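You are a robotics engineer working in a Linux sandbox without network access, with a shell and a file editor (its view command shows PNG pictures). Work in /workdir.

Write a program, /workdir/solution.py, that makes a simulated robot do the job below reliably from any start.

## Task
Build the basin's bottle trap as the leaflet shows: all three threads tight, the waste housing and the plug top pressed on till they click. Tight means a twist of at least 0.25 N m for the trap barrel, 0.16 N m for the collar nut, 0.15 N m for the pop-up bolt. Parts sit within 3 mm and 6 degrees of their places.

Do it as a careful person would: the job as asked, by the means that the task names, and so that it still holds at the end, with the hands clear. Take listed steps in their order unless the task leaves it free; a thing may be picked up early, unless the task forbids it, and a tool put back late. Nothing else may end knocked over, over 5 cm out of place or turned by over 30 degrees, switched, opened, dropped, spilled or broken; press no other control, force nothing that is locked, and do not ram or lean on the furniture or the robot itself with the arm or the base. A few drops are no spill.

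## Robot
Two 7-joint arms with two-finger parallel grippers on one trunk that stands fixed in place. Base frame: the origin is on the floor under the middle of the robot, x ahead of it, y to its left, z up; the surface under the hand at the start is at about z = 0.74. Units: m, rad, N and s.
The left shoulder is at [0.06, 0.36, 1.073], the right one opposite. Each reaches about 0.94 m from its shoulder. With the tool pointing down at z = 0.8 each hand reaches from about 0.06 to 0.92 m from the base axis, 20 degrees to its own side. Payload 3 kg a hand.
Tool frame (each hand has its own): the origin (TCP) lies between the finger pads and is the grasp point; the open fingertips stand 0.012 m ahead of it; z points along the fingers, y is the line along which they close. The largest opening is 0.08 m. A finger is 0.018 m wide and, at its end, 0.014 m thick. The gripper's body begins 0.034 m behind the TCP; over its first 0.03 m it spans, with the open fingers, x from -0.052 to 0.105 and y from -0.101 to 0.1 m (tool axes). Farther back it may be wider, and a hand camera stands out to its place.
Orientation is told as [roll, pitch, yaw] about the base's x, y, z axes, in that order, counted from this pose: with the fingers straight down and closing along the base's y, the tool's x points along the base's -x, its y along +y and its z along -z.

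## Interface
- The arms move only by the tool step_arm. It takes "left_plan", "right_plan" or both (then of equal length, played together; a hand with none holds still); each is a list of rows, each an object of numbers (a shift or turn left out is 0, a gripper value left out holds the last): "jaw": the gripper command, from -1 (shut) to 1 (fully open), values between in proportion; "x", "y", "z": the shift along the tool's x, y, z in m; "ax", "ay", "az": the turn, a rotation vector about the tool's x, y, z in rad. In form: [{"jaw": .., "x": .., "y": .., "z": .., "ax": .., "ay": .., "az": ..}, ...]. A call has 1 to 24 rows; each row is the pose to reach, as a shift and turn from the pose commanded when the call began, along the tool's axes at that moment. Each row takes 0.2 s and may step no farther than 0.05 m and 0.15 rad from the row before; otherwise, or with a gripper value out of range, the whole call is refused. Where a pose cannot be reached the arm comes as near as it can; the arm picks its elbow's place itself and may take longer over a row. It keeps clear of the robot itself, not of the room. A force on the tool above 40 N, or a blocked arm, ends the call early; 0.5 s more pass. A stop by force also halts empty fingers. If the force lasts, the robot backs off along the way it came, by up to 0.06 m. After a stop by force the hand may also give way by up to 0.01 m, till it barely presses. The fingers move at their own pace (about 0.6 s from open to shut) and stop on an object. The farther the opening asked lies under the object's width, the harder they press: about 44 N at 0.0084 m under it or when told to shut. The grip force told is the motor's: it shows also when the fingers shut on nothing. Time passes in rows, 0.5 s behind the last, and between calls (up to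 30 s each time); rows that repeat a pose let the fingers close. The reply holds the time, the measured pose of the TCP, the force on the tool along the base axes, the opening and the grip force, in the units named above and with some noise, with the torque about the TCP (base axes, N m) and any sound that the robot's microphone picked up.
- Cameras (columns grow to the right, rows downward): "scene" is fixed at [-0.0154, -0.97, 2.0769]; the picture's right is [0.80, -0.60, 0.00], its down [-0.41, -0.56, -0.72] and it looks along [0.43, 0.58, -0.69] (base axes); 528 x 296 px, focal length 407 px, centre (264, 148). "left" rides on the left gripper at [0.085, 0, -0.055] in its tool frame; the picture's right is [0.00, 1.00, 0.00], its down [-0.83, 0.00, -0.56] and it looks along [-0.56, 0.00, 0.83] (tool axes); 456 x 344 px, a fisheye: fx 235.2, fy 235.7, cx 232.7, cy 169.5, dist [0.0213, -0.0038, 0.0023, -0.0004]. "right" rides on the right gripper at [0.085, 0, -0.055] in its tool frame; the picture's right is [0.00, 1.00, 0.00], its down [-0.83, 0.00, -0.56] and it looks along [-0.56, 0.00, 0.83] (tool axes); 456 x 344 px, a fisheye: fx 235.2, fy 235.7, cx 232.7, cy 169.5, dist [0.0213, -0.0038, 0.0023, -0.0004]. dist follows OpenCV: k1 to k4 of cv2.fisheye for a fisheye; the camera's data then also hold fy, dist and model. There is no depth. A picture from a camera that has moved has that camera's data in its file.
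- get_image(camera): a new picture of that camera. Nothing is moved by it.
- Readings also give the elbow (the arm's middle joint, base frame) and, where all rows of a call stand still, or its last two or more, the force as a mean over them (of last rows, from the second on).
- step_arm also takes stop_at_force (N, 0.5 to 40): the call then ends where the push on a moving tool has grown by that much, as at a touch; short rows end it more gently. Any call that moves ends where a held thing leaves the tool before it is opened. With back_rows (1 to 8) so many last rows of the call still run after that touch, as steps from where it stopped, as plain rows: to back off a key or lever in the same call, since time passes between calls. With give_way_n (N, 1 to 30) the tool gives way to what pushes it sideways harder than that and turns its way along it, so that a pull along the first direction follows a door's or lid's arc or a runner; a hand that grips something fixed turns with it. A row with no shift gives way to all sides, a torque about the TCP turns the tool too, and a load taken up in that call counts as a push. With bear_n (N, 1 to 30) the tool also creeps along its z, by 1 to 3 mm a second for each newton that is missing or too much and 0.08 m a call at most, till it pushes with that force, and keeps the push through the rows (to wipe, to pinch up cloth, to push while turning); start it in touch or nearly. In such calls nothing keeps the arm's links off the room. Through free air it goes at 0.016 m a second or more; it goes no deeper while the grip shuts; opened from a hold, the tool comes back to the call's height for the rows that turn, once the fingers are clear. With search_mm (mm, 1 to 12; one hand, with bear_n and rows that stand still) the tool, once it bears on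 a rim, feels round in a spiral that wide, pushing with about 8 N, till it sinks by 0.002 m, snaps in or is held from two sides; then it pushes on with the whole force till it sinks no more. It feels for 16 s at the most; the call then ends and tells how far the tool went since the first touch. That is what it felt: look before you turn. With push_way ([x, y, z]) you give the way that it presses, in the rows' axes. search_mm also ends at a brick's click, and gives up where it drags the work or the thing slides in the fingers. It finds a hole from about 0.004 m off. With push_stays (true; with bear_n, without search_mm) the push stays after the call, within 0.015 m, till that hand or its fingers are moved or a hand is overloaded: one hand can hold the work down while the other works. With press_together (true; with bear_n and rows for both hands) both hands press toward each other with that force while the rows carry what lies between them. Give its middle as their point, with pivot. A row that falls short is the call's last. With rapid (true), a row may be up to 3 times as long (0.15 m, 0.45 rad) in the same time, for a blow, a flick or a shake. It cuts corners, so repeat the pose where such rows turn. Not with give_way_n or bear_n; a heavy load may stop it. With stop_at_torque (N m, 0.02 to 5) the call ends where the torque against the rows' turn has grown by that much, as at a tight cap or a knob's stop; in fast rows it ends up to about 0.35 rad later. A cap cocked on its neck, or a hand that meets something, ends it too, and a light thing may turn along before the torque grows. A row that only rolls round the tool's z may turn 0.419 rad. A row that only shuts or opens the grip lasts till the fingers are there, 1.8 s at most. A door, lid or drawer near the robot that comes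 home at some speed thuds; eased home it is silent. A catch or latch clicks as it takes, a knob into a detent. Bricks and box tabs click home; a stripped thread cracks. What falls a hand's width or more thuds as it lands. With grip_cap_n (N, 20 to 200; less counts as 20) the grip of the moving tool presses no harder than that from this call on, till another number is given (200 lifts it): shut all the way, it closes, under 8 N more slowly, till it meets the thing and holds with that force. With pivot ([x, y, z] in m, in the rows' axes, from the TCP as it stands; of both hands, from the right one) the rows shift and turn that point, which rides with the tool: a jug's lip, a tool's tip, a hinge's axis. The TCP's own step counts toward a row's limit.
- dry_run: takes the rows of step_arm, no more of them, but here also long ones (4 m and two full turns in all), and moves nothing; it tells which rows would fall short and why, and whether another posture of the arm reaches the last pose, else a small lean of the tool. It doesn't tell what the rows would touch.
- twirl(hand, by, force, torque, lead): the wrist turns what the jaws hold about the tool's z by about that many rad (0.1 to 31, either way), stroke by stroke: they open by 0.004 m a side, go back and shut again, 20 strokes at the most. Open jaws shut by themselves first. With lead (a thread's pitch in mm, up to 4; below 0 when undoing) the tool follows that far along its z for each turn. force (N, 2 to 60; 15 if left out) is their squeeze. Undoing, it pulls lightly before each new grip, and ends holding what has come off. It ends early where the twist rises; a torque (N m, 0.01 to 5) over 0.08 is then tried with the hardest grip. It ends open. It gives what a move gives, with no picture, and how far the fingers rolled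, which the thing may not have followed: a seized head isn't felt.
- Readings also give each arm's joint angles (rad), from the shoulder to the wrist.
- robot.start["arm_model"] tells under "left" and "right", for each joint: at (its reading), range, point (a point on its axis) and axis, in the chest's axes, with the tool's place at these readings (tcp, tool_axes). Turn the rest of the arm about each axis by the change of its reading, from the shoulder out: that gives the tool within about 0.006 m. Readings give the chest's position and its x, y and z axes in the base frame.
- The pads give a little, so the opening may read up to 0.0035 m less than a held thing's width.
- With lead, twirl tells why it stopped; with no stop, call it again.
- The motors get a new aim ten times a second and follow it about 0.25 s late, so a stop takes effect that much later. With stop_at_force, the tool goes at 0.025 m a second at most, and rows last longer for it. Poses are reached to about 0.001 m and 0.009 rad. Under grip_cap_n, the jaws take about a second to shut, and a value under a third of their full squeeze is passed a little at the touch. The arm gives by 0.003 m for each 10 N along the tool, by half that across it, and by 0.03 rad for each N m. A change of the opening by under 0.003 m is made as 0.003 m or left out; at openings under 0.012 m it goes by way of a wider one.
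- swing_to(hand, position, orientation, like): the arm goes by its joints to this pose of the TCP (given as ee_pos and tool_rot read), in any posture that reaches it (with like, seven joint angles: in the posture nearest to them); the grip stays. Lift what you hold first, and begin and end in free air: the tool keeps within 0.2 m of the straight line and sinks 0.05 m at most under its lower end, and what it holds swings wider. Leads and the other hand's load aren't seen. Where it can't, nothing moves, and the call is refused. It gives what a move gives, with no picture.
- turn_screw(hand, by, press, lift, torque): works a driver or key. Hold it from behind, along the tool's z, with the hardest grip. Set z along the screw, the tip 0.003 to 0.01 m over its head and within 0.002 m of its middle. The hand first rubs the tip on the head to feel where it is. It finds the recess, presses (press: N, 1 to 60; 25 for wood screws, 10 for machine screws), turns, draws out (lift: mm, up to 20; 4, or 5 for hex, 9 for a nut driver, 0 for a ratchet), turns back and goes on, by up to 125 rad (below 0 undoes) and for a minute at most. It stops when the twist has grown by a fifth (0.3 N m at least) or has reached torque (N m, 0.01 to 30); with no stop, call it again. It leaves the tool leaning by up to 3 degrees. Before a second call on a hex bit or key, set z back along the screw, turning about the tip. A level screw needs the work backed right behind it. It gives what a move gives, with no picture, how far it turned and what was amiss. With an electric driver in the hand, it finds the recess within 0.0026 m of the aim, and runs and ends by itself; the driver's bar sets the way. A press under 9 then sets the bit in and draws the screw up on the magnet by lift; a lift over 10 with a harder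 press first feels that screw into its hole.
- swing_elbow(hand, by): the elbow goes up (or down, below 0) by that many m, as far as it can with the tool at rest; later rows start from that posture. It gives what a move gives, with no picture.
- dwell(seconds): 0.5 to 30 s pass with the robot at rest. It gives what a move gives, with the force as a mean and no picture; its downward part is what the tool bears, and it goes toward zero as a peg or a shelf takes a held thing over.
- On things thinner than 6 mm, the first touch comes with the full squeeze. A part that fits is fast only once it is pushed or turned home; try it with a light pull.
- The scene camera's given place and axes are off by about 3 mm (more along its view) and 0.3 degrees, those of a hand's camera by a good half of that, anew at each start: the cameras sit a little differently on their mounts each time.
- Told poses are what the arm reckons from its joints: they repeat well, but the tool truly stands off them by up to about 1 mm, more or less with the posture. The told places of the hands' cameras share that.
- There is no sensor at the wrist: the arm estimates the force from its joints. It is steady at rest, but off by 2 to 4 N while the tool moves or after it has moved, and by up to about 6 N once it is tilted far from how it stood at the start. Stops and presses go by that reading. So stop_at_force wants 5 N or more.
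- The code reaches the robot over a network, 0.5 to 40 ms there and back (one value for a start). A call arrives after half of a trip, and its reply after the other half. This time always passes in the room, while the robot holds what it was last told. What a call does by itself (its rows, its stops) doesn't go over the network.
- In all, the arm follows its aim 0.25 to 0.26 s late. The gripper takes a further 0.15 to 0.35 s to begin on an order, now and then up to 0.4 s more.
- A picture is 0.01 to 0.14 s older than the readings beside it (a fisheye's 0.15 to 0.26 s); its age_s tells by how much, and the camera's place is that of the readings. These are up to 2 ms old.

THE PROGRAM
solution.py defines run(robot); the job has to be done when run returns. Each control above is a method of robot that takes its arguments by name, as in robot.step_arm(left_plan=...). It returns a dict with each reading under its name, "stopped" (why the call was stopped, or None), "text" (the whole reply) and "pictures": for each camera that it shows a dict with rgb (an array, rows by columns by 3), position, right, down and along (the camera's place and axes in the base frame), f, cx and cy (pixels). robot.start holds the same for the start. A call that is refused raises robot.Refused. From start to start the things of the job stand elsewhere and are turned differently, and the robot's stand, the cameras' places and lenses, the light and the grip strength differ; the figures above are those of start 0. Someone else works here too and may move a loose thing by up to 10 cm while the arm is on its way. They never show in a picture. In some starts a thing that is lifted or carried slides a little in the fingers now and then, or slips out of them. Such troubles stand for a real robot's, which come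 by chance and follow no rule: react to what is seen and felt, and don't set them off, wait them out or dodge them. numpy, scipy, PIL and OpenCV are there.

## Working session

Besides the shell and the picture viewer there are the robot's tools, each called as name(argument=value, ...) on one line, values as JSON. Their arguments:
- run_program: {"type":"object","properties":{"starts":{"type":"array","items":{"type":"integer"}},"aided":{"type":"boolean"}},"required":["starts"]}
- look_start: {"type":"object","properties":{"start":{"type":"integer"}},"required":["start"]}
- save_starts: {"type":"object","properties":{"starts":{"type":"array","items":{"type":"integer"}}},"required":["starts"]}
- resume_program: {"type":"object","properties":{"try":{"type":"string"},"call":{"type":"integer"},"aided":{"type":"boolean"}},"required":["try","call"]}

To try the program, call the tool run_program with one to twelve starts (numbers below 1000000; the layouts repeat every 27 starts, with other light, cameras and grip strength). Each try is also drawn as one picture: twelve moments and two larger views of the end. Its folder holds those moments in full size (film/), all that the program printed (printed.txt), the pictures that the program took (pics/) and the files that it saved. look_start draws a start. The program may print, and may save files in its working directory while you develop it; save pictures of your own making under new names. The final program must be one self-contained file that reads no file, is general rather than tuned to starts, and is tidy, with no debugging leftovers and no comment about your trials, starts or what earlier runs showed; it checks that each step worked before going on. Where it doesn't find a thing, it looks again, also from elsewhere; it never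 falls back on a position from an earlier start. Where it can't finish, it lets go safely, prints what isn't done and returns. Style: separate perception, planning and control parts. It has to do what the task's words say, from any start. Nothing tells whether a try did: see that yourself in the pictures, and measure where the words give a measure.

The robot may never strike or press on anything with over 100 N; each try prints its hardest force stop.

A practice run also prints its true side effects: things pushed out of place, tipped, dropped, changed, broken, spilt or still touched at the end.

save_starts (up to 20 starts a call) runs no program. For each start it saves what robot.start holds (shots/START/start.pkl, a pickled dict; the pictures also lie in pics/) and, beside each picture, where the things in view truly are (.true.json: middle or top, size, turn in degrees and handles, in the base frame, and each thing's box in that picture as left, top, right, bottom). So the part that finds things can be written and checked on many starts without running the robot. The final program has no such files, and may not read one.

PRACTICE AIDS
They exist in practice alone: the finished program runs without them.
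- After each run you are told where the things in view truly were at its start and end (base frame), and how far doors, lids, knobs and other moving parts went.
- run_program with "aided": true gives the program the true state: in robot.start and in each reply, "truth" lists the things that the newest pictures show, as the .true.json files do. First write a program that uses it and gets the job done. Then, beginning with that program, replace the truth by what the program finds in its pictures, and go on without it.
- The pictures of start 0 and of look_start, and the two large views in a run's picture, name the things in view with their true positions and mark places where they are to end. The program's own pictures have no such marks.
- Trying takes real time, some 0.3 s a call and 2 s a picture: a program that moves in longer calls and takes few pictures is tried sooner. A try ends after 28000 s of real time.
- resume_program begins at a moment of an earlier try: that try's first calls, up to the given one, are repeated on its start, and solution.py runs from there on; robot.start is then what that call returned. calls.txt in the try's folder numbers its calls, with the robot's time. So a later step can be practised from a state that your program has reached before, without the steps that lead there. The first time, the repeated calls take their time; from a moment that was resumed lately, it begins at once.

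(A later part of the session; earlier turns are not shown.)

```bash
cd /workdir; cat src/30_perception.py
```

```text
# ======================================================================
# Perception
# ======================================================================

SURE, DOUBTFUL = 0.56, 0.36
# The trap's own rims bear out some parts even where they are missing; these need a higher score there.
SEEN_ON_TRAP = {"tube": 0.5, "washer": 0.42, "nut": 0.44, "housing": 0.45, "flange": 0.58, "plug": 0.48}
TINTED = ("green", "blue", "red", "brass")
STILL = np.zeros((1, 3))
# How far a fit may shift and turn a thing: a loose one, one on its floor, one that rests level there,
# one on the trap, and one on the trap whose height is known.
FREE = (0.004, 0.004, 0.004, 0.15, 0.15, 0.15)
GROUNDED = (0.004, 0.004, 0.0002, 0.05, 0.05, 0.15)
FLAT = (0.004, 0.004, 0.0002, 0.002, 0.002, 0.15)
ON_TRAP = (0.002, 0.002, 0.002, 0.015, 0.015, 0.1)
AT_HEIGHT = (0.002, 0.002, 0.0003, 0.01, 0.01, 0.1)


class View:
    """A hand camera's picture with the camera's model and the hand's pose."""

    BINS = 12

    def __init__(self, picture, hand, tool, opening, mounts):
        self.hand, self.tool, self.opening, self.mounts = hand, tool, opening, mounts
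        u, _, v = np.linalg.svd(np.array([picture["right"], picture["down"], picture["along"]], float).T)
        self.told = Pose(picture["position"], u @ v)
        self.focal = np.array([picture["f"], picture.get("fy", picture["f"])])
        self.centre = np.array([picture["cx"], picture["cy"]])
        self.distortion = np.r_[picture["dist"][::-1], 1.0]
        image = cv2.GaussianBlur(np.asarray(picture["rgb"], np.float32), (0, 0), 0.6)
        self.size = image.shape[:2]
        self.open_to = self._sight_range()
        sample = image[self.open_to > 1][::5] + 10
        image /= np.median(sample / sample.mean(axis=1, keepdims=True), axis=0)
        red, green, blue = np.moveaxis(image, 2, 0)
        self.light = (red + green + blue) / 3
        self.warm, self.leafy = (red - blue) / (3 * self.light + 30), (green - (red + blue) / 2) / (3 * self.light + 30)
        self._kept = {}

    @property
    def camera(self):
        return self.told @ self.mounts[self.hand]

    def seen_from(self, frame):
        """The same view in another frame."""
        view = copy.copy(self)
        view.told, view.tool = frame.inverse() @ self.told, frame.inverse() @ self.tool
        return view

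    def project(self, points):
        p = self.camera.local(points)
        aside = np.sqrt(p[..., 0] ** 2 + p[..., 1] ** 2) + 1e-12
        angle = np.minimum(np.arctan2(aside, p[..., 2]), 1.6)
        scale = angle * np.polyval(self.distortion, angle * angle) / aside
        return p[..., :2] * scale[..., None] * self.focal + self.centre

    def slopes(self, points):
        """How the pixels move with the points: one 3 by 2 matrix a point."""
        return (self.project(points[:, None] + 1e-5 * np.eye(3)) - self.project(points)[:, None]) / 1e-5

    def _sight_range(self):
        """For each pixel, how far the view is free of the hand itself."""
        free = np.full(self.size, 9.0, np.float32)
        half = self.opening / 2
        blocks = [[(-0.01, 0.019, y, y + 0.021, -0.06, -0.035)] for y in np.arange(-0.105, 0.1, 0.021)]
        for side in (-1, 1):
            pad = (-0.009, 0.009, side * half, side * (half + 0.013), -0.007, 0.012)
            knuckle = (-0.008, 0.008, side * (half + 0.005), side * (half + 0.016), -0.012, -0.005)
            root = (-0.008, 0.008, side * (half + 0.016), side * (half + 0.03), -0.04, -0.028)
            blocks += [[pad], [knuckle, root]]
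        for boxes in blocks:
            corners = self.tool(np.array([(x, y, z) for b in boxes for x in b[:2] for y in b[2:4] for z in b[4:]]))
            hull = cv2.convexHull(np.rint(self.project(corners)).astype(np.int32))
            cv2.fillConvexPoly(free, hull, float(np.linalg.norm(corners - self.camera.t, axis=1).min()))
        v, u = np.indices(self.size)
        free[np.hypot((u - self.centre[0]) / self.focal[0], (v - self.centre[1]) / self.focal[1]) > 1.1] = 0
        free[[0, -1]], free[:, [0, -1]] = 0, 0
        return cv2.erode(free, np.ones((5, 5), np.uint8))

    def spots(self, points):
        """The flat index of each point's pixel, and whether the camera sees that far there."""
        pixels = (self.project(points) + 0.5).astype(np.int32)
        index = pixels[..., 1].clip(0, self.size[0] - 1) * self.size[1] + pixels[..., 0].clip(0, self.size[1] - 1)
        ray = points - self.camera.t
        return index, self.open_to.take(index) ** 2 > np.einsum("...i,...i", ray, ray)

    def shows(self, points):
        return self.spots(points)[1]

    def _keep(self, key, make):
        if key not in self._kept:
            self._kept[key] = make()
        return self._kept[key]

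    def features(self, tinted):
        """The picture's channels, weighted for a thing that stands out by its hue or by its brightness."""
        weights = (0.25, 150, 150) if tinted else (1, 60, 60)
        return self._keep(("features", tinted),
                          lambda: np.dstack([self.light, self.warm, self.leafy]) * np.float32(weights))

    def edge_maps(self, tinted):
        """How much each pixel's neighbourhood looks like an edge, for each direction of the edge's normal."""
        def make():
            gx, gy = (cv2.Sobel(self.features(tinted), cv2.CV_32F, *order) / 8 for order in ((1, 0), (0, 1)))
            xx, xy, yy = (gx * gx).sum(axis=2), (gx * gy).sum(axis=2), (gy * gy).sum(axis=2)
            strength, angle = np.sqrt(xx + yy), 0.5 * np.arctan2(2 * xy, xx - yy)
            v, u = np.indices(self.size, np.float32)
            sure = np.clip((strength - 1.5) / (8 if tinted else 5), 0, 1)
            for side in (-1, 1):
                sure *= strength >= cv2.remap(strength, u + side * np.cos(angle), v + side * np.sin(angle),
                                              cv2.INTER_LINEAR)
            layers = [sure * np.maximum(np.cos(2 * angle - 2 * np.pi * k / self.BINS), 0) ** 3
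                      for k in range(self.BINS)]
            maps = np.array([cv2.GaussianBlur(cv2.dilate(layer, np.ones((3, 3))), (0, 0), 0.8) for layer in layers])
            return (maps - 0.7 * np.roll(maps, self.BINS // 2, axis=0)).astype(np.float16)
        return self._keep(("edges", tinted), make)

    def colour_map(self, colour):
        """Which pixels may belong to a thing of this colour."""
        def make():
            warm, leafy = self.warm, self.leafy
            neutral = (np.abs(warm) < 0.09) & (np.abs(leafy) < 0.035)
            return {"green": leafy > 0.06, "blue": warm < -0.12, "red": (leafy < -0.05) & (warm > 0.06),
                    "brass": (warm > 0.13) & (leafy > 0.005), "wood": (warm > 0.08) & (np.abs(leafy) < 0.035),
                    "white": neutral & (self.light > 115), "black": self.light < 70, "neutral": neutral}[colour]
        return self._keep(colour, make)

    def find_edges(self, pixels, normals, reach, tinted):
        """The offset of the likeliest edge along each normal and how clear it is."""
        offsets = np.arange(-reach - 1, reach + 1.01, 0.5)
        along = normals[:, ::-1] * (1, -1)
        profile = 0
        for aside in (-1, 0, 1):
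            at = (pixels + aside * along)[:, None] + offsets[:, None] * normals[:, None]
            profile += cv2.remap(self.features(tinted), at.astype(np.float32), None, cv2.INTER_CUBIC) / 3
        slope = np.linalg.norm(profile[:, 2:] - profile[:, :-2], axis=2)
        low, mid, high = slope[:, :-2], slope[:, 1:-1], slope[:, 2:]
        offsets = offsets[2:-2]
        merit = ((mid >= low) & (mid > high)) * np.sqrt(mid) * np.exp(-0.7 * (offsets / reach) ** 2)
        n, best = np.arange(len(pixels)), merit.argmax(axis=1)
        low, mid, high = low[n, best], mid[n, best], high[n, best]
        fine = 0.25 * (high - low) / np.maximum(2 * mid - low - high, 1e-3)
        return offsets[best] + np.clip(fine, -0.5, 0.5), (merit[n, best] > 0) * np.clip((mid - 1.5) / 8, 0, 1)


class Contour:
    """The edges of a thing that a view should show."""

    def __init__(self, view, name, pose, others=(), spacing=3.0, clipped=True):
        shape, eye = SHAPES[name], view.camera.t
        distance = np.linalg.norm(pose(shape.middle) - eye)
        stride = max(1, int(round(spacing * distance / view.focal[0] / Lathe.STEP)))
        points, tangents, weights = shape.edges(pose.local(eye), stride)
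        points, tangents = pose(points), tangents @ pose.R.T
        seen = view.shows(points) if clipped else np.ones(len(points), bool)
        for other, place in others:
            if other != name:
                seen &= ~SHAPES[other].hides(place.local(points), place.local(eye))
        self.points, self.tinted = points[seen], shape.colour in TINTED
        self.pixels, self.slopes = view.project(self.points), view.slopes(self.points)
        along = np.einsum("ni,nij->nj", tangents[seen], self.slopes)
        self.weights = weights[seen] * np.minimum(np.linalg.norm(along, axis=1) * distance / view.focal[0], 1)
        self.normals = unit(along[:, ::-1] * (1, -1))
        angles = np.arctan2(self.normals[:, 1], self.normals[:, 0])
        self.layers = np.rint(angles / np.pi * View.BINS).astype(int) % View.BINS * view.open_to.size


def fit(things, views, spreads, others=(), reaches=(4, 3, 2, 1.5, 1.5), calibrate=False):
    """Moves the things' poses, and with calibrate the cameras' mounts, till their edges meet the pictures'.

    spreads holds, for each thing, how far its shift and turn may lie off the first guess, by base axes.
    Returns the new poses and, for each thing, the share of its edges that were found.
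    """
    names, poses, mounts = list(things), dict(things), views[0].mounts
    size, first_mount = 6 * (len(names) + len(HANDS)), 6 * len(names)
    mount_spread = [0.002, 0.002, 0.003, 0.003, 0.003, 0.003] if calibrate else [1e-9] * 6
    stiffness = np.r_[np.concatenate([spreads[n] for n in names]), np.tile(mount_spread, len(HANDS))] ** -2.0
    drift = np.zeros(size)
    if calibrate:
        drift[first_mount:] = np.concatenate([np.r_[mounts[h].t, turn_of(mounts[h].R)] for h in HANDS])
    for reach in reaches:
        blocks = []
        for k, name in enumerate(names):
            middle = poses[name](SHAPES[name].middle)
            for view in views:
                contour = Contour(view, name, poses[name], [*poses.items(), *others])
                if len(contour.points) < 6:
                    continue
                offset, clear = view.find_edges(contour.pixels, contour.normals, reach, name == "bolt")
                push = np.einsum("nij,nj->ni", contour.slopes, contour.normals)
                row, camera, m = np.zeros((len(push), size)), view.camera, first_mount + 6 * HANDS.index(view.hand)
                row[:, 6 * k:6 * k + 6] = np.c_[push, np.cross(contour.points - middle, push)]
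                row[:, m:m + 6] = -np.c_[push @ camera.R, np.cross(contour.points - camera.t, push) @ camera.R]
                blocks.append((row, offset, contour.weights * clear, contour.weights, np.full(len(push), k)))
        if not blocks:
            return poses, dict.fromkeys(names, 0.0)
        rows, offsets, weights, wanted, owners = (np.concatenate(column) for column in zip(*blocks))
        step = np.zeros(size)
        for width in (reach, reach / 2, reach / 3, reach / 3):
            trust = weights / (1 + ((offsets - rows @ step) / width) ** 2) ** 2
            step = np.linalg.solve((rows.T * trust) @ rows + np.diag(stiffness),
                                   rows.T @ (trust * offsets) - stiffness * drift)
        drift += step
        for name, change in zip(names, step.reshape(-1, 6)):
            poses[name] = poses[name].turned(change[3:], poses[name](SHAPES[name].middle)).shifted(change[:3])
        if calibrate:
            for hand, change in zip(HANDS, step[first_mount:].reshape(-1, 6)):
                mounts[hand] = mounts[hand] @ Pose(change[:3], turn(change[3:]))
    met = np.minimum(2 * weights, wanted) * np.exp(-0.5 * ((offsets - rows @ step) / 0.7) ** 2)
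    return poses, {n: met[owners == k].sum() / (wanted[owners == k].sum() + 3) for k, n in enumerate(names)}


def colour_share(name, pose, views, shifts=STILL, others=()):
    """For each shift of the pose, the share of the thing's skin in view that has its colour."""
    shape, matching, in_view = SHAPES[name], 0, 1
    for view in views:
        eye = view.camera.t
        points = shape.skin[(unit(pose.local(eye) - shape.skin) * shape.normals).sum(axis=1) > 0.4]
        points = pose(points[np.linspace(0, len(points) - 1, 48 if others else 24).astype(int)])
        for thing, place in ((name, pose), *others):
            points = points[~SHAPES[thing].hides(place.local(points), place.local(eye))]
        index, seen = view.spots(points + shifts[:, None])
        matching += (seen & view.colour_map(shape.colour).take(index)).sum(axis=1)
        in_view += seen.sum(axis=1)
    return matching / in_view


def edge_score(name, pose, views, shifts=STILL, turns=STILL, others=(), spacing=3.0):
    """How well the pictures' edges bear out the pose, for each small turn (rows) and each shift (columns)."""
    middle, turns = pose(SHAPES[name].middle), Rotation.from_rotvec(turns).as_matrix()
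    found, sought, whole = 0, 0, 1e-9
    for view in views:
        contour = Contour(view, name, pose, others, spacing, clipped=False)
        turned = np.einsum("kij,nj->kni", turns, contour.points - middle) + middle
        index, seen = view.spots(turned[:, None] + shifts[:, None])
        found += (seen * view.edge_maps(contour.tinted).take(index + contour.layers)) @ contour.weights
        sought, whole = sought + seen @ contour.weights, max(whole, contour.weights.sum())
    return found / (sought + 0.15 * whole)


def colour_factor(share):
    return np.clip(share / 0.4 - 0.4, 0, 1)


def lattice(steps, counts):
    """Vectors that are sums of whole multiples of the steps, up to the counts either way."""
    multiples = np.stack(np.meshgrid(*[np.arange(-n, n + 1) for n in counts]), axis=-1)
    return multiples.reshape(-1, len(counts)) @ np.array(steps)


def sharpen(name, pose, views, others, shift, twist):
    """Tries poses round a guess, twice and finer the second time; shift and twist are the first steps."""
    for scale, spacing in ((1.0, 7.0), (0.4, 5.0)):
        turns = lattice(pose.R.T * twist * scale, (2, 2, 0) if SHAPES[name].round else (2, 1, 1))
        shifts = lattice(np.eye(3) * shift * scale, (3, 3, 2) if scale == 1 else (2, 2, 2))
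        score = edge_score(name, pose, views, shifts, turns, others, spacing)
        score *= 1 - 0.01 * np.linalg.norm(turns, axis=1)[:, None] / twist
        k, m = np.unravel_index(score.argmax(), score.shape)
        pose = pose.turned(turns[k], pose(SHAPES[name].middle)).shifted(shifts[m])
    return pose


def likeliest(name, poses, shifts, views, others=()):
    """Of all these poses with all these shifts, the one that the edges bear out best: unshifted and shifted."""
    scores = np.array([edge_score(name, pose, views, shifts, others=others)[0] for pose in poses])
    k, m = np.unravel_index(scores.argmax(), scores.shape)
    return poses[k], poses[k].shifted(shifts[m])


def settle(name, guess, views, others, spread=FREE, known=False):
    """Fits one thing from a guess. Returns how well the pictures bear the result out, and the pose.

    The colour counts less for a thing that is known to be there, since the hand may shade it.
    """
    poses, met = fit({name: guess}, views, {name: spread}, others, (3, 2.5, 2, 1.5, 1.5))
    pose = poses[name]
    edges = max(edge_score(name, pose, views, others=others)[0, 0], 0)
    colour = max(colour_factor(colour_share(name, pose, views)[0]), 0.7 * known)
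    if SHAPES[name].round:
        pose = Pose(pose.t, axes_from(pose.axis, guess.R[:, 0]))
    return float(np.sqrt(met[name] * edges * colour)), pose


def refit(name, guess, views, world):
    """Fits a loose part near where it was last seen, and sets it on its floor if the pictures allow that."""
    shape, others = SHAPES[name], world.others(name)
    starts = (guess, sharpen(name, guess, views, others, 0.002, 0.06))
    score, pose = max((settle(name, start, views, others, known=True) for start in starts), key=itemgetter(0))
    middle, level = pose(shape.middle), nearest_rest(name, pose)
    sight = sum(unit(middle - view.camera.t) for view in views)
    choices = [(level, FLAT)] * int(pose.gap(Pose(R=level))[1] < 0.2) + [(pose.R, GROUNDED)]
    for R, spread in choices:
        rest = Pose(middle - R @ shape.middle, R)
        lift = world.depth_in_floor(name, rest)
        if -0.006 < lift < 0.012:
            found = settle(name, rest.shifted(lift * sight / min(sight[2], -0.5)), views, others, spread, known=True)
            if found[0] > (0.75 if lift > 0.002 else 0.9) * score:
                return found
    return score, pose


def either_way(name, score, pose, views, world):
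    """A fit or that of its reverse, whichever explains more of the pictures' edges.

    The reverse lies end for end; the barrel's has the outlet on the other side.
    """
    def merit(found):
        return found[0] * sum(Contour(view, name, found[1]).weights.sum() for view in views) ** 0.3

    if name == "barrel":
        reverse = Pose(pose.t, nearest_rest(name, pose.turned(np.pi * pose.axis, pose.t)))
    else:
        reverse = end_for_end(name, pose)
    return max((score, pose), refit(name, reverse, views, world), key=merit)


def fit_held(name, guess, views):
    """Fits a held part near the guess. The first view is the holding hand's; poses are in that tool's frame."""
    views, across = [view.seen_from(views[0].tool) for view in views], 0.001 if name in RINGS else 0.0004
    score, pose = settle(name, guess, views, (), (0.0007, across, 0.0007, 10 * across, 0.03, 0.008), known=True)
    return score, guess.toward(pose, 0.5)


def fit_slid(name, guess, views):
    """Fits a held part that may have slid and swung between the pads; views and poses are as in fit_held.

    A ring that is held by its wall may have tipped any way.
    """
    views = [view.seen_from(views[0].tool) for view in views]
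    if name in RINGS:
        swung = [guess.turned(swing, 0.01 * Z) for swing in lattice([0.1 * X, 0.1 * Y], (7, 6))]
        shifts, spread = lattice(0.001 * np.eye(3), (2, 1, 3)), (0.001, 0.001, 0.001, 0.04, 0.04, 0.008)
    else:
        swung = [guess.turned(angle * Y, PAD_CENTRE * Z) for angle in np.arange(-0.7, 0.71, 0.05)]
        shifts = lattice([0.001 * X, 0.001 * Z], (16, 11)) + 0.008 * Z
        shifts, spread = shifts[np.linalg.norm(shifts, axis=1) < 0.019], (0.002, 0.0004, 0.002, 0.004, 0.05, 0.008)
    return settle(name, likeliest(name, swung, shifts, views)[1], views, (), spread, known=True)


def fit_on_trap(name, views, world):
    """Fits a part that should sit on the trap's axis, at any height that it may have there and turned any way."""
    step, others, seat = STEPS[name], world.others(name), world.place_for(name, STEPS[name].seat)
    name = "stem" if name == "sieve" else name
    shifts = lattice([0.001 * X, 0.001 * Y, Z], (2, 2, 0))
    shifts = np.concatenate([shifts + z * Z for z in np.arange(0, step.entry - step.seat + 0.003, 0.0015)])
    guesses = [seat] if SHAPES[name].round else spun(seat, np.arange(0, 2 * np.pi, 0.07))
    starts = likeliest(name, guesses, shifts, views, others)
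    best = max((settle(name, start, views, others, ON_TRAP, known=True) for start in starts), key=itemgetter(0))
    if best[0] < SURE:
        starts = [starts[1], starts[1].at_height(BOARD_Z + step.entry)]
        if name in RINGS:
            high = seat.at_height(BOARD_Z + step.entry - 0.006)
            hanging = [high.turned(0.01 / SHAPES[name].radius * heading(spin), high.t) for spin in SPINS]
            starts.append(likeliest(name, hanging, lattice(0.0015 * np.eye(3), (2, 2, 2)), views, others)[1])
        for start in starts:
            askew = settle(name, sharpen(name, start, views, others, 0.003, 0.16), views, others, known=True)
            if askew[0] > 1.25 * best[0]:
                best = askew
    return best[0] * (colour_share(name, best[1], views, others=others)[0] > 0.35), best[1]


def fit_lean(views, world):
    """The turn about its foot by which the trap, believed to stand upright, leans in the holder."""
    leans = lattice([0.015 * X, 0.015 * Y], (10, 10))
    scores = [sum(edge_score(name, world.things[name].turned(lean, world.board.t), views)[0, 0]
                  for name in world.built if name in ("barrel", "nut", "housing")) for lean in leans]
    return leans[np.argmax(scores)]


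def thread_ripple(pose, view):
    """How strongly the picture ripples with the pitch of the bolt's thread at the bolt's foot."""
    heights = np.arange(0.002, 0.0105, 0.0001)
    bearings = azimuth(pose.local(view.camera.t)) + np.linspace(-0.9, 0.9, 13)
    points = pose(np.array([[0.004 * heading(b) + z * Z for z in heights] for b in bearings]))
    seen = view.shows(points) & ~SHAPES["bolt"].hides(pose.local(points).reshape(-1, 3),
                                                      pose.local(view.camera.t)).reshape(points.shape[:2])
    if seen.mean() < 0.5:
        return np.nan
    light = np.log(cv2.remap(view.light, view.project(points).astype(np.float32), None, cv2.INTER_CUBIC).clip(0) + 20)
    light -= cv2.blur(light, (int(round(THREADS["bolt"].pitch / 0.0001)) | 1, 1))
    weights = seen * np.hanning(len(heights))
    waves = np.exp(2j * np.pi * np.outer(heights, np.linspace(0.92, 1.08, 5)) / THREADS["bolt"].pitch)
    lines = (light * weights) @ waves / weights.sum()
    return 100 * max(np.abs(np.exp(1j * lag * bearings) @ lines).max() for lag in np.arange(-3, 3.1, 0.5))


def best_views(views, point, count):
    """The nearest of the views that have the point in their picture."""
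    near = [v for v in views if between(unit(point - v.camera.t), v.camera.axis) < 1.0]
    return sorted(near, key=lambda v: np.linalg.norm(point - v.camera.t) + 0.1 * (not v.shows(point)))[:count]


def resting_poses(name, tilt):
    """The thing's poses on a floor at height 0 with its middle over the origin, for a tilt in degrees."""
    shape, level = SHAPES[name], tilt in (0, 180)
    rolls = (0,) if shape.round or level else (np.pi / 2 - OUTLET_DIP, OUTLET_DIP - np.pi / 2)
    for yaw in np.linspace(0, 2 * np.pi, 1 if shape.round and level else 24, endpoint=False):
        for roll in rolls:
            R = turn(yaw * Z) @ turn(np.radians(tilt) * Y) @ turn(roll * Z)
            middle = R @ shape.middle
            yield Pose([-middle[0], -middle[1], -(shape.skin @ R[2]).min()], R)


def nearest_rest(name, pose):
    """The axes nearest to the pose's with which a part stands or lies on a level floor."""
    up = pose.R[2]
    ups = [rest.R[2] for tilt in RESTS[name] if tilt % 90 < 5 for rest in resting_poses(name, tilt)]
    if SHAPES[name].round:
        ups = [np.hypot(u[0], u[1]) * heading(azimuth(up)) + u[2] * Z for u in ups]
    best = max(ups, key=lambda u: u @ up)
    return pose.R @ turn(unit(np.cross(best, up)) * between(best, up))


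def dropped(name, pose, world):
    """The pose in which a part comes to rest when it is let go in this one just over its floor."""
    R = nearest_rest(name, pose)
    rest = Pose(pose(SHAPES[name].middle) - R @ SHAPES[name].middle, R)
    return rest.shifted(world.depth_in_floor(name, rest) * Z)


def is_possible(name, pose, world):
    """Whether a thing could rest so: on the floor, and not within another."""
    skin = pose(SHAPES[name].skin)
    above, near = skin[:, 2] - world.floor(skin, -0.004), skin[:, 2] - world.floor(skin, 0.004)
    if above.min() < -0.006 or near.min() > 0.012:
        return False
    return all((SHAPES[other].distance(place.local(skin)) < -0.001).mean() < 0.03
               for other, place in world.others(name))


def patches(name, rest, views, world, low, high):
    """Splits the bounds into patches: a centre, its views and the shifts from it at which the colour fits.

    Patches with much of the thing's colour on the board come first.
    """
    counts = np.ceil((high - low) / 0.11).astype(int)
    size, found = (high - low) / counts, []
    step = 0.003 if SHAPES[name].round and abs(rest.axis[2]) > 0.99 else 0.005
    grid = lattice([step * X, step * Y], (size / 2 / step + 1).astype(int))
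    for index in np.ndindex(*counts):
        centre = np.r_[low + (np.array(index) + 0.5) * size, BOARD_Z]
        near = best_views(views, centre, 3)
        if near:
            shifts = grid + (world.floor(centre + grid) - BOARD_Z)[:, None] * Z
            share = colour_share(name, rest.shifted(centre), near, shifts) * (world.credit(centre + shifts) > 0)
            for other, _ in world.others(name):
                share *= np.linalg.norm((centre + shifts - world.middle(other))[:, :2], axis=1) > 0.022
            if share.max() > 0.22:
                hope = (share ** 4 * np.where(shifts[:, 2] < -0.004, 0.02, 1)).sum()
                found.append((hope, centre, near, shifts[share > 0.22]))
    return [patch[1:] for patch in sorted(found, key=lambda patch: -patch[0])]


def guesses_in(name, rests, patch):
    """The likeliest poses in a patch, with their scores."""
    centre, near, shifts = patch
    found = []
    for rest in rests:
        pose = rest.shifted(centre)
        score = edge_score(name, pose, near, shifts, spacing=5.0)[0]
        score = score * colour_factor(colour_share(name, pose, near, shifts))
        for _ in range(2):
            best = score.argmax()
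            found.append((score[best], pose.shifted(shifts[best])))
            score = score * (np.linalg.norm(shifts - shifts[best], axis=1) > 0.015)
    return sorted(found, key=lambda guess: -guess[0])[:4]


def search(name, views, world, low, high, tilts=None, refuted=lambda pose: False):
    """Looks for a thing that rests with its middle within the bounds. Returns the best score and pose."""
    best, others = (0.0, None), world.others(name)
    for tilt in tilts or RESTS[name]:
        rests = list(resting_poses(name, tilt))
        todo, guesses = patches(name, rests[0], views, world, low, high), []
        while todo:
            count = len(todo) if len(rests) == 1 else 1 if best[0] == 0 and len(todo) > 12 else 3
            guesses += [guess for patch in todo[:count] for guess in guesses_in(name, rests, patch)]
            todo, guesses = todo[count:], sorted(guesses, key=lambda guess: -guess[0])
            for _ in range(6 if len(rests) == 1 or not todo else 2):
                if not guesses or guesses[0][0] < max(0.07, 0.25 * best[0]):
                    break
                guess = guesses.pop(0)[1]
                near = best_views(views, guess(SHAPES[name].middle), 4)
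                score, pose = settle(name, sharpen(name, guess, near[:3], others, 0.003, 0.16), near, others)
                if name == "barrel" and score > DOUBTFUL:
                    score, pose = either_way(name, score, pose, near, world)
                in_view = max((view.shows(pose(SHAPES[name].skin)).mean() for view in near), default=0)
                score *= min(1.5 * in_view, 1) * float(world.credit(pose(SHAPES[name].middle)))
                if score > best[0] and is_possible(name, pose, world) and not refuted(pose):
                    best = (score, pose)
            if best[0] > SURE:
                return best
    return best


def find_board(views, low, high):
    """The board's pose, from the holder in its middle and its outline; None if it isn't seen."""
    for name in ("holder with base", "holder"):
        score, holder = search(name, views, World(), low, high, (0,))
        if score > 0.27:
            break
    else:
        return None
    guesses = [Pose([*holder.t[:2], BOARD_Z], turn(yaw * Z)) for yaw in np.arange(-0.6, 0.6, 0.008)]
    board = max(guesses, key=lambda guess: edge_score("board", guess, views)[0, 0])
    board = fit({"board": board}, views, {"board": [0.002, 0.002, 1e-6, 1e-6, 1e-6, 0.02]})[0]["board"]
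    return Pose([*holder.t[:2], BOARD_Z], board.R)


def calibrate(views, world):
    """Corrects the cameras' mounts, and the world's things with them, from views of them from many sides."""
    spreads = {name: FLAT if name in ("holder", "base") else FREE for name in world.things}
    things = {name: pose for name, pose in world.things.items() if name not in ("peg", "socket")}
    things = fit(things, views, spreads, reaches=(6, 5, 4, 3, 2, 1.5), calibrate=True)[0]
    world.things.update(things)
    world.set_board(Pose(things["holder"].t, world.board.R).at_height(BOARD_Z))
```

```bash
cd /workdir; sed -n 296,306p src/60_job.py; cat dv.py; cat devtail.py; cat mk.py; head -30 runs/056_start311/calls.txt | cut -c1-220
```

```text
            elif hands.at_work[hand]:
                width = load.grasp.opening if load else rig.width(hand)
                gripping = rig.readings[f"{hand}_finger_force"] > 8 and width > 0.002
                near = min(self.planner.hand_room(self.world, [rig.pose(hand)], width)[:2]) < 0.01
                if load or gripping or near:
                    hands.let_go(hand, min(width + 0.009 * gripping, 0.08), 0.04)

    def recover(self):
        """Frees the hands and finds the part that was being handled; after trouble at the trap, checks the trap."""
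        world, name = self.world, self.handled
        places = [self.rig.pose(hand).t for hand, load in self.hands.loads.items() if load]
import glob,pickle,numpy as np,cv2
def build(upto='99'):
    return ''.join(open(f).read() for f in sorted(glob.glob('/workdir/src/*.py')) if f.split('/')[-1][:2]<=upto)
exec(compile(build(),'built','exec'))
TN={'hair sieve':'sieve','base seal':'seal','dip tube':'tube','tube washer':'washer','waste gasket':'gasket','strainer flange':'flange','trap barrel':'barrel','collar nut':'nut','waste housing':'housing','pop-up bolt':'bolt','plug top':'plug','trap base':'base','grey draining board':'holder'}
def rpy2R(r): return Rotation.from_euler('xyz',r).as_matrix()@np.diag([-1.,1,-1])
def tpose(t):
    n=TN[t['name']]; s=SHAPES[n]; c=np.array(t['centre']); y=np.radians(t['yaw'])
    if n=='holder': return Pose([c[0],c[1],BOARD_Z])
    if t['tilt']>60:
        a=heading(y-np.pi/2)*(-1 if n=='bolt' else 1); ti=np.radians(t['tilt']); a=a*np.sin(ti)+Z*np.cos(ti); R=axes_from(a,heading(y))
    else: R=axes_from(Z,heading(y))
    off=s.middle+(0.0175*X if n=='barrel' else 0)
    P=Pose(c-R@off,R)
    if t['tilt']==0 and abs(P.t[2]-BOARD_Z)<0.0012: P.t[2]=BOARD_Z
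    return P
def loadrun(run):
    S=pickle.load(open(f'/workdir/runs/{run}/saved.pkl','rb')); mounts={h:Pose() for h in HANDS}; out=[]
    for s in S:
        h=s['cam']
        if h=='scene': continue
        r=s['read']; v=View(s['pic'],h,Pose(r[h+'_ee_pos'],rpy2R(r[h+'_tool_rot'])),r[h+'_width'],mounts)
        v.name=s['name']; v.rgb=s['pic']['rgb']; v.raw={TN[t['name']]:t for t in (s['truth'] or []) if t['name'] in TN}; v.truth={k:tpose(t) for k,t in v.raw.items()}; out.append(v)
    return out
def draw(v,things,sc=3,crop=None,mask=False,label=''):
    im=np.ascontiguousarray(v.rgb).copy()
    if mask: im[v.open_to<1]=(im[v.open_to<1]*0.7+np.array([60,0,60])).astype(np.uint8)
    im=cv2.resize(im,None,fx=sc,fy=sc,interpolation=cv2.INTER_CUBIC)
    for n,p in things.items():
        c=Contour(v,n,p,things.items())
        for q,w in zip(c.pixels,c.weights):
            cv2.circle(im,tuple(np.rint(((q+0.5)*sc-0.5)*16).astype(int)),16,(255,0,0) if w>0.4 else (255,0,255),-1,cv2.LINE_AA,4)
    if crop is not None:
        c,r=crop; u=((v.project(c)+0.5)*sc).astype(int); r=int(r*sc); im=np.pad(im,((r,r),(r,r),(0,0)))
        u=np.clip(u,0,np.array(im.shape[1::-1])-2*r); im=im[u[1]:u[1]+2*r,u[0]:u[0]+2*r]
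    im=np.ascontiguousarray(im[::-1,::-1]); cv2.putText(im,label,(4,16),0,0.55,(255,255,0),2); return im
def sheet(ims,cols,out='/workdir/tmp/a.png'):
    H=max(i.shape[0] for i in ims);W=max(i.shape[1] for i in ims)
    ims=[np.pad(i,((0,H-i.shape[0]),(0,W-i.shape[1]),(0,0))) for i in ims]
    while len(ims)%cols: ims.append(np.zeros_like(ims[0]))
    cv2.imwrite(out,np.vstack([np.hstack(ims[i:i+cols]) for i in range(0,len(ims),cols)])[:,:,::-1])
def load2(run):
    S=pickle.load(open(f'/workdir/runs/{run}/saved.pkl','rb')); V=loadrun(run)
    for k,(s,v) in enumerate(zip(S,V)):
        v.k=k; v.mounts={h:Pose(*p) for h,p in s['mounts'].items()}; v.things={n:Pose(*p) for n,p in s['things'].items()}; v.built=s['built']; v.read=s['read']
    return V
def wld(v):
    w=World(); w.things=dict(v.things); w.built=list(v.built); w.board=Pose(w.things['holder'].t,turn(Z*(azimuth(w.things['peg'].t-w.things['holder'].t)-np.arctan2(.32,.06)))); return w
def byname(V,*ns): return [next(v for v in V if int(v.name)==n) for n in ns]
def start_of(run):
    return pickle.load(open(sorted(glob.glob(f'/workdir/runs/{run}/state*.pkl'))[0],'rb'))['start']
def fp(x): return f'<{x.t[0]*1000:.1f} {x.t[1]*1000:.1f} {x.t[2]*1000:.1f} t{np.degrees(x.tilt):.1f} x{np.degrees(azimuth(x.R[:,0])):.0f}>'


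# ---- dev ----
import pickle, traceback, functools
_S=dict(n=0,saved=[],depth=0,rig=None,truth={},t0=time.time()); _F=open('log.txt','w')
_TN={'hair sieve':'sieve','base seal':'seal','dip tube':'tube','tube washer':'washer','waste gasket':'gasket','strainer flange':'flange','trap barrel':'barrel','collar nut':'nut','waste housing':'housing','pop-up bolt':'bolt','plug top':'plug','trap base':'base'}
def _f(x):
    if isinstance(x,Pose): return f'<{x.t[0]*1000:.1f} {x.t[1]*1000:.1f} {x.t[2]*1000:.1f} t{np.degrees(x.tilt):.1f} x{np.degrees(azimuth(x.R[:,0])):.0f}>'
    if isinstance(x,(float,np.floating)): return f'{x:.4g}'
    if isinstance(x,np.ndarray): return str(np.round(x,4).tolist())
    if isinstance(x,Carry): return f'Carry({x.cost:.1f} {x.hand} {_f(x.grasp)})'
    if isinstance(x,Grasp): return f'G{_f(x.tool)}w{x.width}'
    if isinstance(x,(tuple,list)): return '('+' '.join(map(_f,x))+')' if len(x)<7 else f'[{len(x)}]'
    if isinstance(x,View): return f'v{x.k}'
    if isinstance(x,(str,int,bool,np.bool_)) or x is None: return str(x)
    return '.'
def _log(*a):
    r=_S['rig']; _F.write(f"{_S['n']:4d} {r.readings['time_s'] if r else 0:6.0f} "+' '*_S['depth']+' '.join(map(_f,a))+'\n'); _F.flush()
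_print=print
def print(*a): _log('PRINT',*a); _print(f"[{_S['n']}]",*[str(x)[:170] for x in a])
def _tr(n):
    t=_S['truth'].get(n)
    return f"TRUTH {t['centre']} t{t['tilt']} y{t['yaw']}" if t else ''
def _trace(owner,name,after=None,enter=True):
    f=owner[name] if isinstance(owner,dict) else getattr(owner,name)
    def g(*a,**k):
        args=a if isinstance(owner,dict) else a[1:]
        if enter: _log(name,*args)
        _S['depth']+=1; t=time.process_time()
        try: r=f(*a,**k)
        finally: _S['depth']-=1
        t=time.process_time()-t
        if not enter: _log(name,*args,'->',r,after(a,r) if after else '',f'cpu{t:.0f}' if t>2 else '')
        return r
    owner.__setitem__(name,g) if isinstance(owner,dict) else setattr(owner,name,g)
_call=Rig.call
def _c(self,control,**k):
    _S['n']+=1; _S['rig']=self; r=_call(self,control,**k)
    if r.get('stopped') and 'as was asked' not in r['stopped']: _log('STOPPED',r['stopped'])
    for l in r['text'].split('\n'):
        if 'heard' in l or 'fall short' in l: _log('TEXT',l[:220])
    return r
Rig.call=_c
_look=Rig.look
def _l(self,hand):
    v=_look(self,hand); v.k=len(_S['saved']); R=self.readings
    _S['truth']={_TN[t['name']]:t for t in R.get('truth') or [] if t['name'] in _TN}
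    _S['saved'].append(dict(name=str(_S['n']),cam=hand,pic=R['pictures'][hand],truth=R.get('truth'),read={k:x for k,x in R.items() if k.startswith(hand)},
        things={k:(p.t,p.R) for k,p in _S['job'].world.things.items()},built=list(_S['job'].world.built),mounts={h:(m.t,m.R) for h,m in self.mounts.items()}))
    return v
Rig.look=_l
def _mid(a,r):
    if r[1] is None: return ''
    off=SHAPES[a[0]].middle+(0.0175*X if a[0]=='barrel' else 0); return f'mid{_f(r[1](off))} '+_tr(a[0])
def _held(a,r):
    off=SHAPES[a[0]].middle+(0.0175*X if a[0]=='barrel' else 0); d=a[1].gap(r[1]); return f'd{_f(r[1].t-a[1].t)} a{d[1]:.3f} mid{_f((a[2][0].tool@r[1])(off))} '+_tr(a[0])
G=globals()
for n in('refit','fit_on_trap','search'): _trace(G,n,_mid,False)
_trace(G,'fit_held',_held,False); _trace(G,'fit_slid',_held,False); _trace(G,'thread_ripple',None,False)
_trace(Rig,'feel',lambda a,r:f'at{_f(a[0].pose(a[1]))} F{_f(a[0].force(a[1]))}',False)
_trace(Rig,'grip',lambda a,r:f"w{a[0].width(a[1])} f{a[0].readings[a[1]+'_finger_force']}",False)
_trace(Rig,'push',lambda a,r:f'z{a[0].pose(a[1]).t[2]:.4f} F{_f(a[0].force(a[1]))}',False)
_trace(Rig,'strains',None,False); _trace(Hands,'sink',None,False); _trace(G,'fit_lean',None,False); _trace(Rig,'swing')
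for n in('to_trap','to_free_spot','outlet_turn'): _trace(Planner,n,None,False)
for n in('travel','_leave','take','let_go','lower','press','wind','twist','pass_over','hook_over','hold_as'): _trace(Hands,n)
for n in('survey','relocate','find','inspect','look_at'): _trace(Scout,n)
for n in('recover','move_aside','set_down','put_on','press_on','turn_part','tighten','hold_trap','release_trap','turn_over','straighten','check_last_step'): _trace(Job,n)
_trace(Scout,'aim_at',lambda a,r:_f(a[0].world.things[a[1]])+_tr(a[1]),False)
_install=Job.install
def _i(self,name):
    _log('=====',name,f"real{time.time()-_S['t0']:.0f} cpu{time.process_time():.0f}"); _dump(self); return _install(self,name)
_tighten=Job.tighten
def _t(self,name): _dump(self); return _tighten(self,name)
Job.tighten=_t
def _dump(self):
    w=self.world; P=lambda p:(p.t,p.R)
    pickle.dump(dict(things={k:P(p) for k,p in w.things.items()},board=P(w.board),built=w.built,mounts={h:P(m) for h,m in self.rig.mounts.items()},done=self.done,fastened=self.fastened,at_work=self.hands.at_work,inspected=self.scout.inspected,start=_S['start'],n=_S['n'],readings={k:x for k,x in self.rig.readings.items() if k not in('pictures','truth')}),open(f"state{_S['n']}.pkl",'wb'))
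Job.install=_i
def run(robot):
    st=pickle.load(open(RESUME,'rb')) if RESUME else None
    if st:
        for k,x in {**st['readings'],**st['start']}.items(): robot.start.setdefault(k,x)
    _S['start']={k:robot.start[k] for k in('arm_model','chest position','chest axes')}
    job=_S['job']=Job(robot); _S['rig']=job.rig
    try:
        try:
            if st:
                w=job.world; w.board=Pose(*st['board']); w.things.update({k:Pose(*p) for k,p in st['things'].items()}); w.built+=st['built']; job.done+=st['done']; job.fastened|=st.get('fastened',set())
                job.rig.mounts.update({h:Pose(*p) for h,p in st['mounts'].items()}); job.hands.at_work.update(st['at_work']); job.scout.inspected|=st['inspected']; _S['n']=st['n']
                if 'EXTRA' in G: EXTRA(job)
                for name in STEPS:
                    if name not in job.done: job.attempt(lambda:job.build_up_to(name),f'fitting the {name}')
            else: job.build()
        except Setback as s: print(f'Stopping: {s}')
        job.finish()
    except Exception: _print(traceback.format_exc()[-900:]); _log(traceback.format_exc())
    finally: pickle.dump(_S['saved'],open('saved.pkl','wb'))
import sys,glob
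src=''.join(open(f).read() for f in sorted(glob.glob('/workdir/src/*.py')))
if sys.argv[1]=='dev':
    res=sys.argv[2] if len(sys.argv)>2 and sys.argv[2]!='-' else None
    src+=f'\nRESUME={res!r}\n'+open('/workdir/devtail.py').read()
    if len(sys.argv)>3: src+='\n'+open(sys.argv[3]).read()
open('/workdir/solution.py','w').write(src); compile(src,'s','exec')
1 0.1 s dry_run
2 2.0 s step_arm
3 2.1 s dry_run
4 4.4 s step_arm
5 4.7 s get_image
6 4.8 s dry_run
7 6.7 s step_arm
8 7.0 s get_image
9 7.1 s dry_run
10 9.0 s step_arm
11 9.3 s get_image
12 9.4 s dry_run
13 11.5 s step_arm
14 11.6 s dry_run
15 13.7 s step_arm
16 14.0 s get_image
17 14.1 s dry_run
18 16.0 s step_arm
19 16.3 s get_image
20 16.4 s dry_run
21 18.3 s step_arm
22 18.6 s get_image
23 21.3 s dry_run
24 24.9 s step_arm
25 25.2 s get_image
26 25.2 s dry_run
27 28.4 s step_arm
28 28.7 s get_image
29 28.8 s dry_run
30 31.9 s step_arm
```

```bash
cd /workdir; grep -h STOPPED runs/05[16]_start*/log.txt | sed 's/^ *[0-9]* *[0-9]* *//' | sed 's/[0-9.]\+/N/g' | sort | uniq -c | sort -rn | cut -c1-250; grep -n -B8 -A12 'STOPPED' runs/056_start311/log.txt | grep -v 'look_at\|_leave' | cut -c1-220 | head -60; grep -n 'barrel' runs/056_start312/log.txt | head -30 | cut -c1-220
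```

```text
      6 STOPPED stopped in row N (right hand): the held thing left the tool; the commanded pose is now the measured one
      4 STOPPED stopped in row N (left hand): the held thing left the tool; the commanded pose is now the measured one
      2 STOPPED stopped in row N (right hand): the force on the tool passed its limit at N N (the readings are from after the stop); the commanded pose is now the measured one
492- 635    959 refit gasket <673.6 -155.1 756.6 t0.0 x-0> (v103 v104) . -> (0.7775 <673.4 -155.2 756.5 t0.0 x-0>) mid[0.6734, -0.1552, 0.7595] TRUTH [0.672, -0.155, 0.76] t0 y-90.0 
493- 635    959 take left gasket G<-18.3 18.3 14.2 t180.0 x-135>w0.0059
494- 637    964  feel left <655.1 -136.8 770.7 t180.0 x-135> -> 0.0008909 at<655.3 -136.6 769.9 t179.9 x-135> F[-0.6, 1.7, -0.7] 
495- 640    967  grip left 0.0059 20 -> None w0.0058 f21.1 
496- 642    969 fit_held gasket <-0.0 -25.9 14.2 t180.0 x-135> (v105) -> (0.7089 <-0.2 -26.0 14.1 t179.8 x-135>) d[-0.0002, -0.0001, -0.0001] a0.004 mid[0.6735, -0.1545, 0.7891] TRUTH [0.673, -0.155, 0.79] t1 y-90.0 
497- 642    969 hold_as left <-0.2 -26.0 14.1 t179.8 x-135>
498- 642    969 put_on left gasket [24]
499- 642    969  travel left <741.7 96.8 970.2 t179.8 x179>
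500: 644    973   STOPPED stopped in row 15 (left hand): the held thing left the tool; the commanded pose is now the measured one
501- 644    973   TEXT heard: thud
502- 644    973 PRINT While fitting the gasket: stopped in row 15 (left hand): the held thing left the tool; the commanded pose is now the measured one
503- 644    973 recover
504- 644    973  let_go left 0.0163 0.04
505- 646    976  relocate gasket [0.7344, 0.0738, 0.9709]
507- 646    976    travel left <753.9 70.8 988.8 t180.0 x180> 0.08
508- 650    979    travel left <741.6 58.5 988.8 t180.0 x90> 0.08
509- 653    983    travel left <729.3 70.8 988.8 t180.0 x-0> 0.08
510- 656    986   fit_on_trap gasket (v106 v107 v108) . -> (0 <741.7 70.0 922.1 t4.2 x-0>) mid[0.7416, 0.0698, 0.9251] TRUTH [0.713, -0.008, 0.751] t180 y86.0 
511- 656    986   find gasket [0.7344, 0.0738, 0.9709]
--
529- 676   1020  refit gasket <714.1 -8.3 747.6 t0.0 x0> (v113 v114) . -> (0.7691 <713.1 -7.8 747.6 t0.0 x-0>) mid[0.7131, -0.0078, 0.7506] TRUTH [0.713, -0.008, 0.751] t180 y86.0 
530- 676   1020 to_trap . gasket -> Carry(4.0 right G<-25.3 6.0 15.4 t165.0 x-105>w0.0059)  
531- 676   1020 travel right <681.2 -26.9 859.6 t165.0 x-105> 0.0163 (gasket)
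532- 680   1025 refit gasket <713.1 -7.8 747.6 t0.0 x-0> (v115) . -> (0.7387 <713.0 -7.8 747.6 t0.0 x-0>) mid[0.713, -0.0078, 0.7506] TRUTH [0.713, -0.008, 0.751] t180 y86.0 
533- 680   1025 travel right <684.5 -14.4 811.3 t165.0 x-105> 0.0163 (gasket)
534- 683   1027 refit gasket <713.0 -7.8 747.6 t0.0 x-0> (v115 v116) . -> (0.7281 <713.3 -7.6 747.6 t0.0 x-0>) mid[0.7133, -0.0076, 0.7506] TRUTH [0.713, -0.008, 0.751] t180 y86.0 
535- 683   1027 take right gasket G<-25.3 6.0 15.4 t165.0 x-105>w0.0059
536- 687   1033  feel right <688.1 -1.6 763.0 t165.0 x-105> -> 0.001253 at<687.2 -2.5 763.3 t165.1 x-105> F[-1.3, -1.9, 1.2] 
537: 690   1035   STOPPED stopped in row 1 (right hand): the force on the tool passed its limit at 40 N (the readings are from after the stop); the commanded pose is now the measured one
538- 690   1035  grip right 0.0059 20 -> None w0.0066 f0.0 
539- 692   1037 fit_held gasket <3.2 -25.9 15.1 t165.0 x-105> (v117) -> (0.1951 <3.3 -25.9 15.2 t164.3 x-104>) d[0.0001, 0.0, 0.0001] a0.013 mid[0.7137, -0.0075, 0.7799] TRUTH [0.714, -0.009, 0.751] t180 y86.0 
540- 692   1037 fit_slid gasket <3.2 -25.9 15.1 t165.0 x-105> (v117) -> (0.3723 <5.6 -19.6 27.2 t133.1 x-99>) d[0.0024, 0.0064, 0.0121] a0.627 mid[0.7093, -0.0041, 0.7671] TRUTH [0.714, -0.009, 0.751] t180 y86.0 
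541- 692   1037 hold_as right <5.6 -19.6 27.2 t133.1 x-99>
542- 692   1037 set_down right
543- 692   1037  travel right <646.7 -41.9 825.1 t180.0 x-105>
544- 695   1043  feel right <646.7 -41.9 789.1 t180.0 x-105> 0.003 -> 0.0005432 at<646.2 -41.7 789.2 t179.7 x-105> F[-1.0, -1.4, 1.3] 
545- 695   1043  let_go right 0.0125
546- 698   1046  refit gasket <665.3 -50.6 747.6 t0.0 x5> (v118) . -> (0.06116 <671.9 -46.9 747.6 t0.0 x5>) mid[0.6719, -0.0469, 0.7506] TRUTH [0.714, -0.009, 0.751] t180 y86.0 
547- 698   1046 PRINT While fitting the gasket: the gasket did not stay where it was put
548- 698   1046 recover
549- 698   1046  relocate gasket [0.6653, -0.0506, 0.7506]
26:  49     58   refit barrel <803.2 234.5 782.6 t93.0 x-106> (v4 v5 v3 v0) . -> (0.1945 <804.2 232.4 778.1 t93.0 x-106>) mid[0.7649, 0.2259, 0.7733] TRUTH [0.778, 0.26, 0.772] t93 y80.0 
27:  49     58   refit barrel <739.0 249.5 776.1 t93.0 x-100> (v4 v5 v3 v0) . -> (0.4308 <738.5 249.2 778.0 t93.0 x-101>) mid[0.7705, 0.2256, 0.7732] TRUTH [0.778, 0.26, 0.772] t93 y80.0 
28:  49     58   refit barrel <803.6 234.5 780.9 t93.0 x-106> (v4 v5 v3 v0) . -> (0.2038 <804.6 234.2 778.0 t93.0 x-108>) mid[0.7652, 0.2289, 0.7733] TRUTH [0.778, 0.26, 0.772] t93 y80.0 
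29:  49     58   refit barrel <739.0 249.5 776.2 t93.0 x-100> (v4 v5 v3 v0) . -> (0.4305 <738.5 249.2 778.0 t93.0 x-101>) mid[0.7705, 0.2256, 0.7732] TRUTH [0.778, 0.26, 0.772] t93 y80.0 
30:  49     58   refit barrel <739.0 249.5 776.2 t93.0 x-100> (v4 v5 v3 v0) . -> (0.4307 <738.5 249.2 778.0 t93.0 x-101>) mid[0.7705, 0.2256, 0.7732] TRUTH [0.778, 0.26, 0.772] t93 y80.0 
31:  49     58   refit barrel <739.1 249.5 776.0 t93.0 x79> (v4 v5 v3 v0) . -> (0.5777 <738.4 249.2 778.2 t93.1 x81>) mid[0.7765, 0.2596, 0.7716] TRUTH [0.778, 0.26, 0.772] t93 y80.0 
32:  49     58  search barrel (v0 v1 v2 v3 v4 v5) . [0.5636, -0.4982] [1.0186, 0.4418] -> (0.5777 <738.4 249.2 778.2 t93.1 x81>) mid[0.7765, 0.2596, 0.7716] TRUTH [0.778, 0.26, 0.772] t93 y80.0 cpu46
116: 133    208 ===== barrel real546 cpu78
117: 133    208 inspect barrel
122: 141    222  refit barrel <738.4 249.2 778.2 t93.1 x81> (v32 v33) . -> (0.5099 <739.3 249.5 777.9 t93.0 x80>) mid[0.7777, 0.26, 0.7732] TRUTH [0.778, 0.26, 0.772] t93 y80.0 
123: 141    222   refit barrel <739.9 249.7 776.0 t93.0 x-100> (v33 v32) . -> (0.4747 <739.3 249.5 777.9 t93.0 x-101>) mid[0.7714, 0.2261, 0.7731] TRUTH [0.778, 0.26, 0.772] t93 y80.0 
124: 141    222   refit barrel <739.9 249.7 775.9 t93.0 x79> (v33 v32) . -> (0.5111 <739.3 249.5 777.9 t93.0 x80>) mid[0.7777, 0.26, 0.7732] TRUTH [0.778, 0.26, 0.772] t93 y80.0 
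125: 141    222   refit barrel <809.1 236.0 771.0 t93.0 x-101> (v33 v32) . -> (0.2437 <807.3 236.9 778.0 t93.0 x-100>) mid[0.769, 0.2264, 0.7733] TRUTH [0.778, 0.26, 0.772] t93 y80.0 
126: 141    222  search barrel (v32 v33) . [0.7488, 0.2179] [0.7988, 0.2679] -> (0.5782 <739.9 249.7 775.9 t93.1 x-101>) mid[0.7719, 0.226, 0.7715] TRUTH [0.778, 0.26, 0.772] t93 y80.0 cpu10
127: 141    222  refit barrel <739.9 249.7 775.9 t93.0 x79> (v32 v33) . -> (0.5111 <739.3 249.5 777.9 t93.0 x80>) mid[0.7777, 0.26, 0.7732] TRUTH [0.778, 0.26, 0.772] t93 y80.0 
128: 141    222 to_trap . barrel -> Carry(6.0 left G<-4.8 -8.2 69.5 t90.0 x60>w0.04)  
129: 141    222 travel left <815.1 258.0 879.6 t158.0 x-11> 0.052 (barrel)
130: 145    241 refit barrel <739.9 249.7 778.2 t93.1 x-101> (v34) . -> (0.5088 <741.4 250.3 778.0 t93.0 x-102>) mid[0.7731, 0.2263, 0.7733] TRUTH [0.778, 0.26, 0.772] t93 y80.0 
131: 145    241 travel left <815.1 258.0 829.6 t158.0 x-11> 0.052 (barrel)
132: 148    244 refit barrel <741.4 250.3 778.0 t93.0 x-102> (v34 v35) . -> (0.4553 <741.8 250.8 778.0 t93.0 x-102>) mid[0.7734, 0.2267, 0.7732] TRUTH [0.778, 0.26, 0.772] t93 y80.0 
133: 148    244 take left barrel G<-4.8 -8.2 69.5 t90.0 x60>w0.04
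136: 155    254 fit_held barrel <-69.5 -0.0 9.5 t90.0 x90> (v36) -> (0.3378 <-69.6 -0.1 9.6 t89.7 x90>) d[-0.0001, -0.0001, 0.0001] a0.005 mid[0.7731, 0.2271, 0.8029] TRUTH [0.777, 0.26, 0.802] t93 y79.0 
138: 155    254 put_on left barrel [24]
141: 155    254 PRINT While fitting the barrel: the left hand has no free way off the board
147: 162    294   refit barrel <710.5 260.4 778.1 t93.0 x-72> (v37) . -> (0.4226 <710.9 261.2 778.0 t93.0 x-71>) mid[0.7504, 0.2572, 0.7733] TRUTH [0.736, 0.288, 0.772] t93 y111.0 
148: 162    294 ===== barrel real812 cpu131
149: 162    294 inspect barrel
150: 162    294 to_trap . barrel -> Carry(1.8 left G<-0.8 -2.8 71.8 t102.0 x75>w0.04)  
151: 162    294 travel left <788.9 294.8 875.3 t164.0 x19> 0.052 (barrel)
152: 166    298 refit barrel <710.9 261.2 778.1 t93.0 x-71> (v38) . -> (0.4616 <711.1 258.8 778.0 t93.0 x-69>) mid[0.7508, 0.2557, 0.7733] TRUTH [0.736, 0.288, 0.772] t93 y111.0 
```

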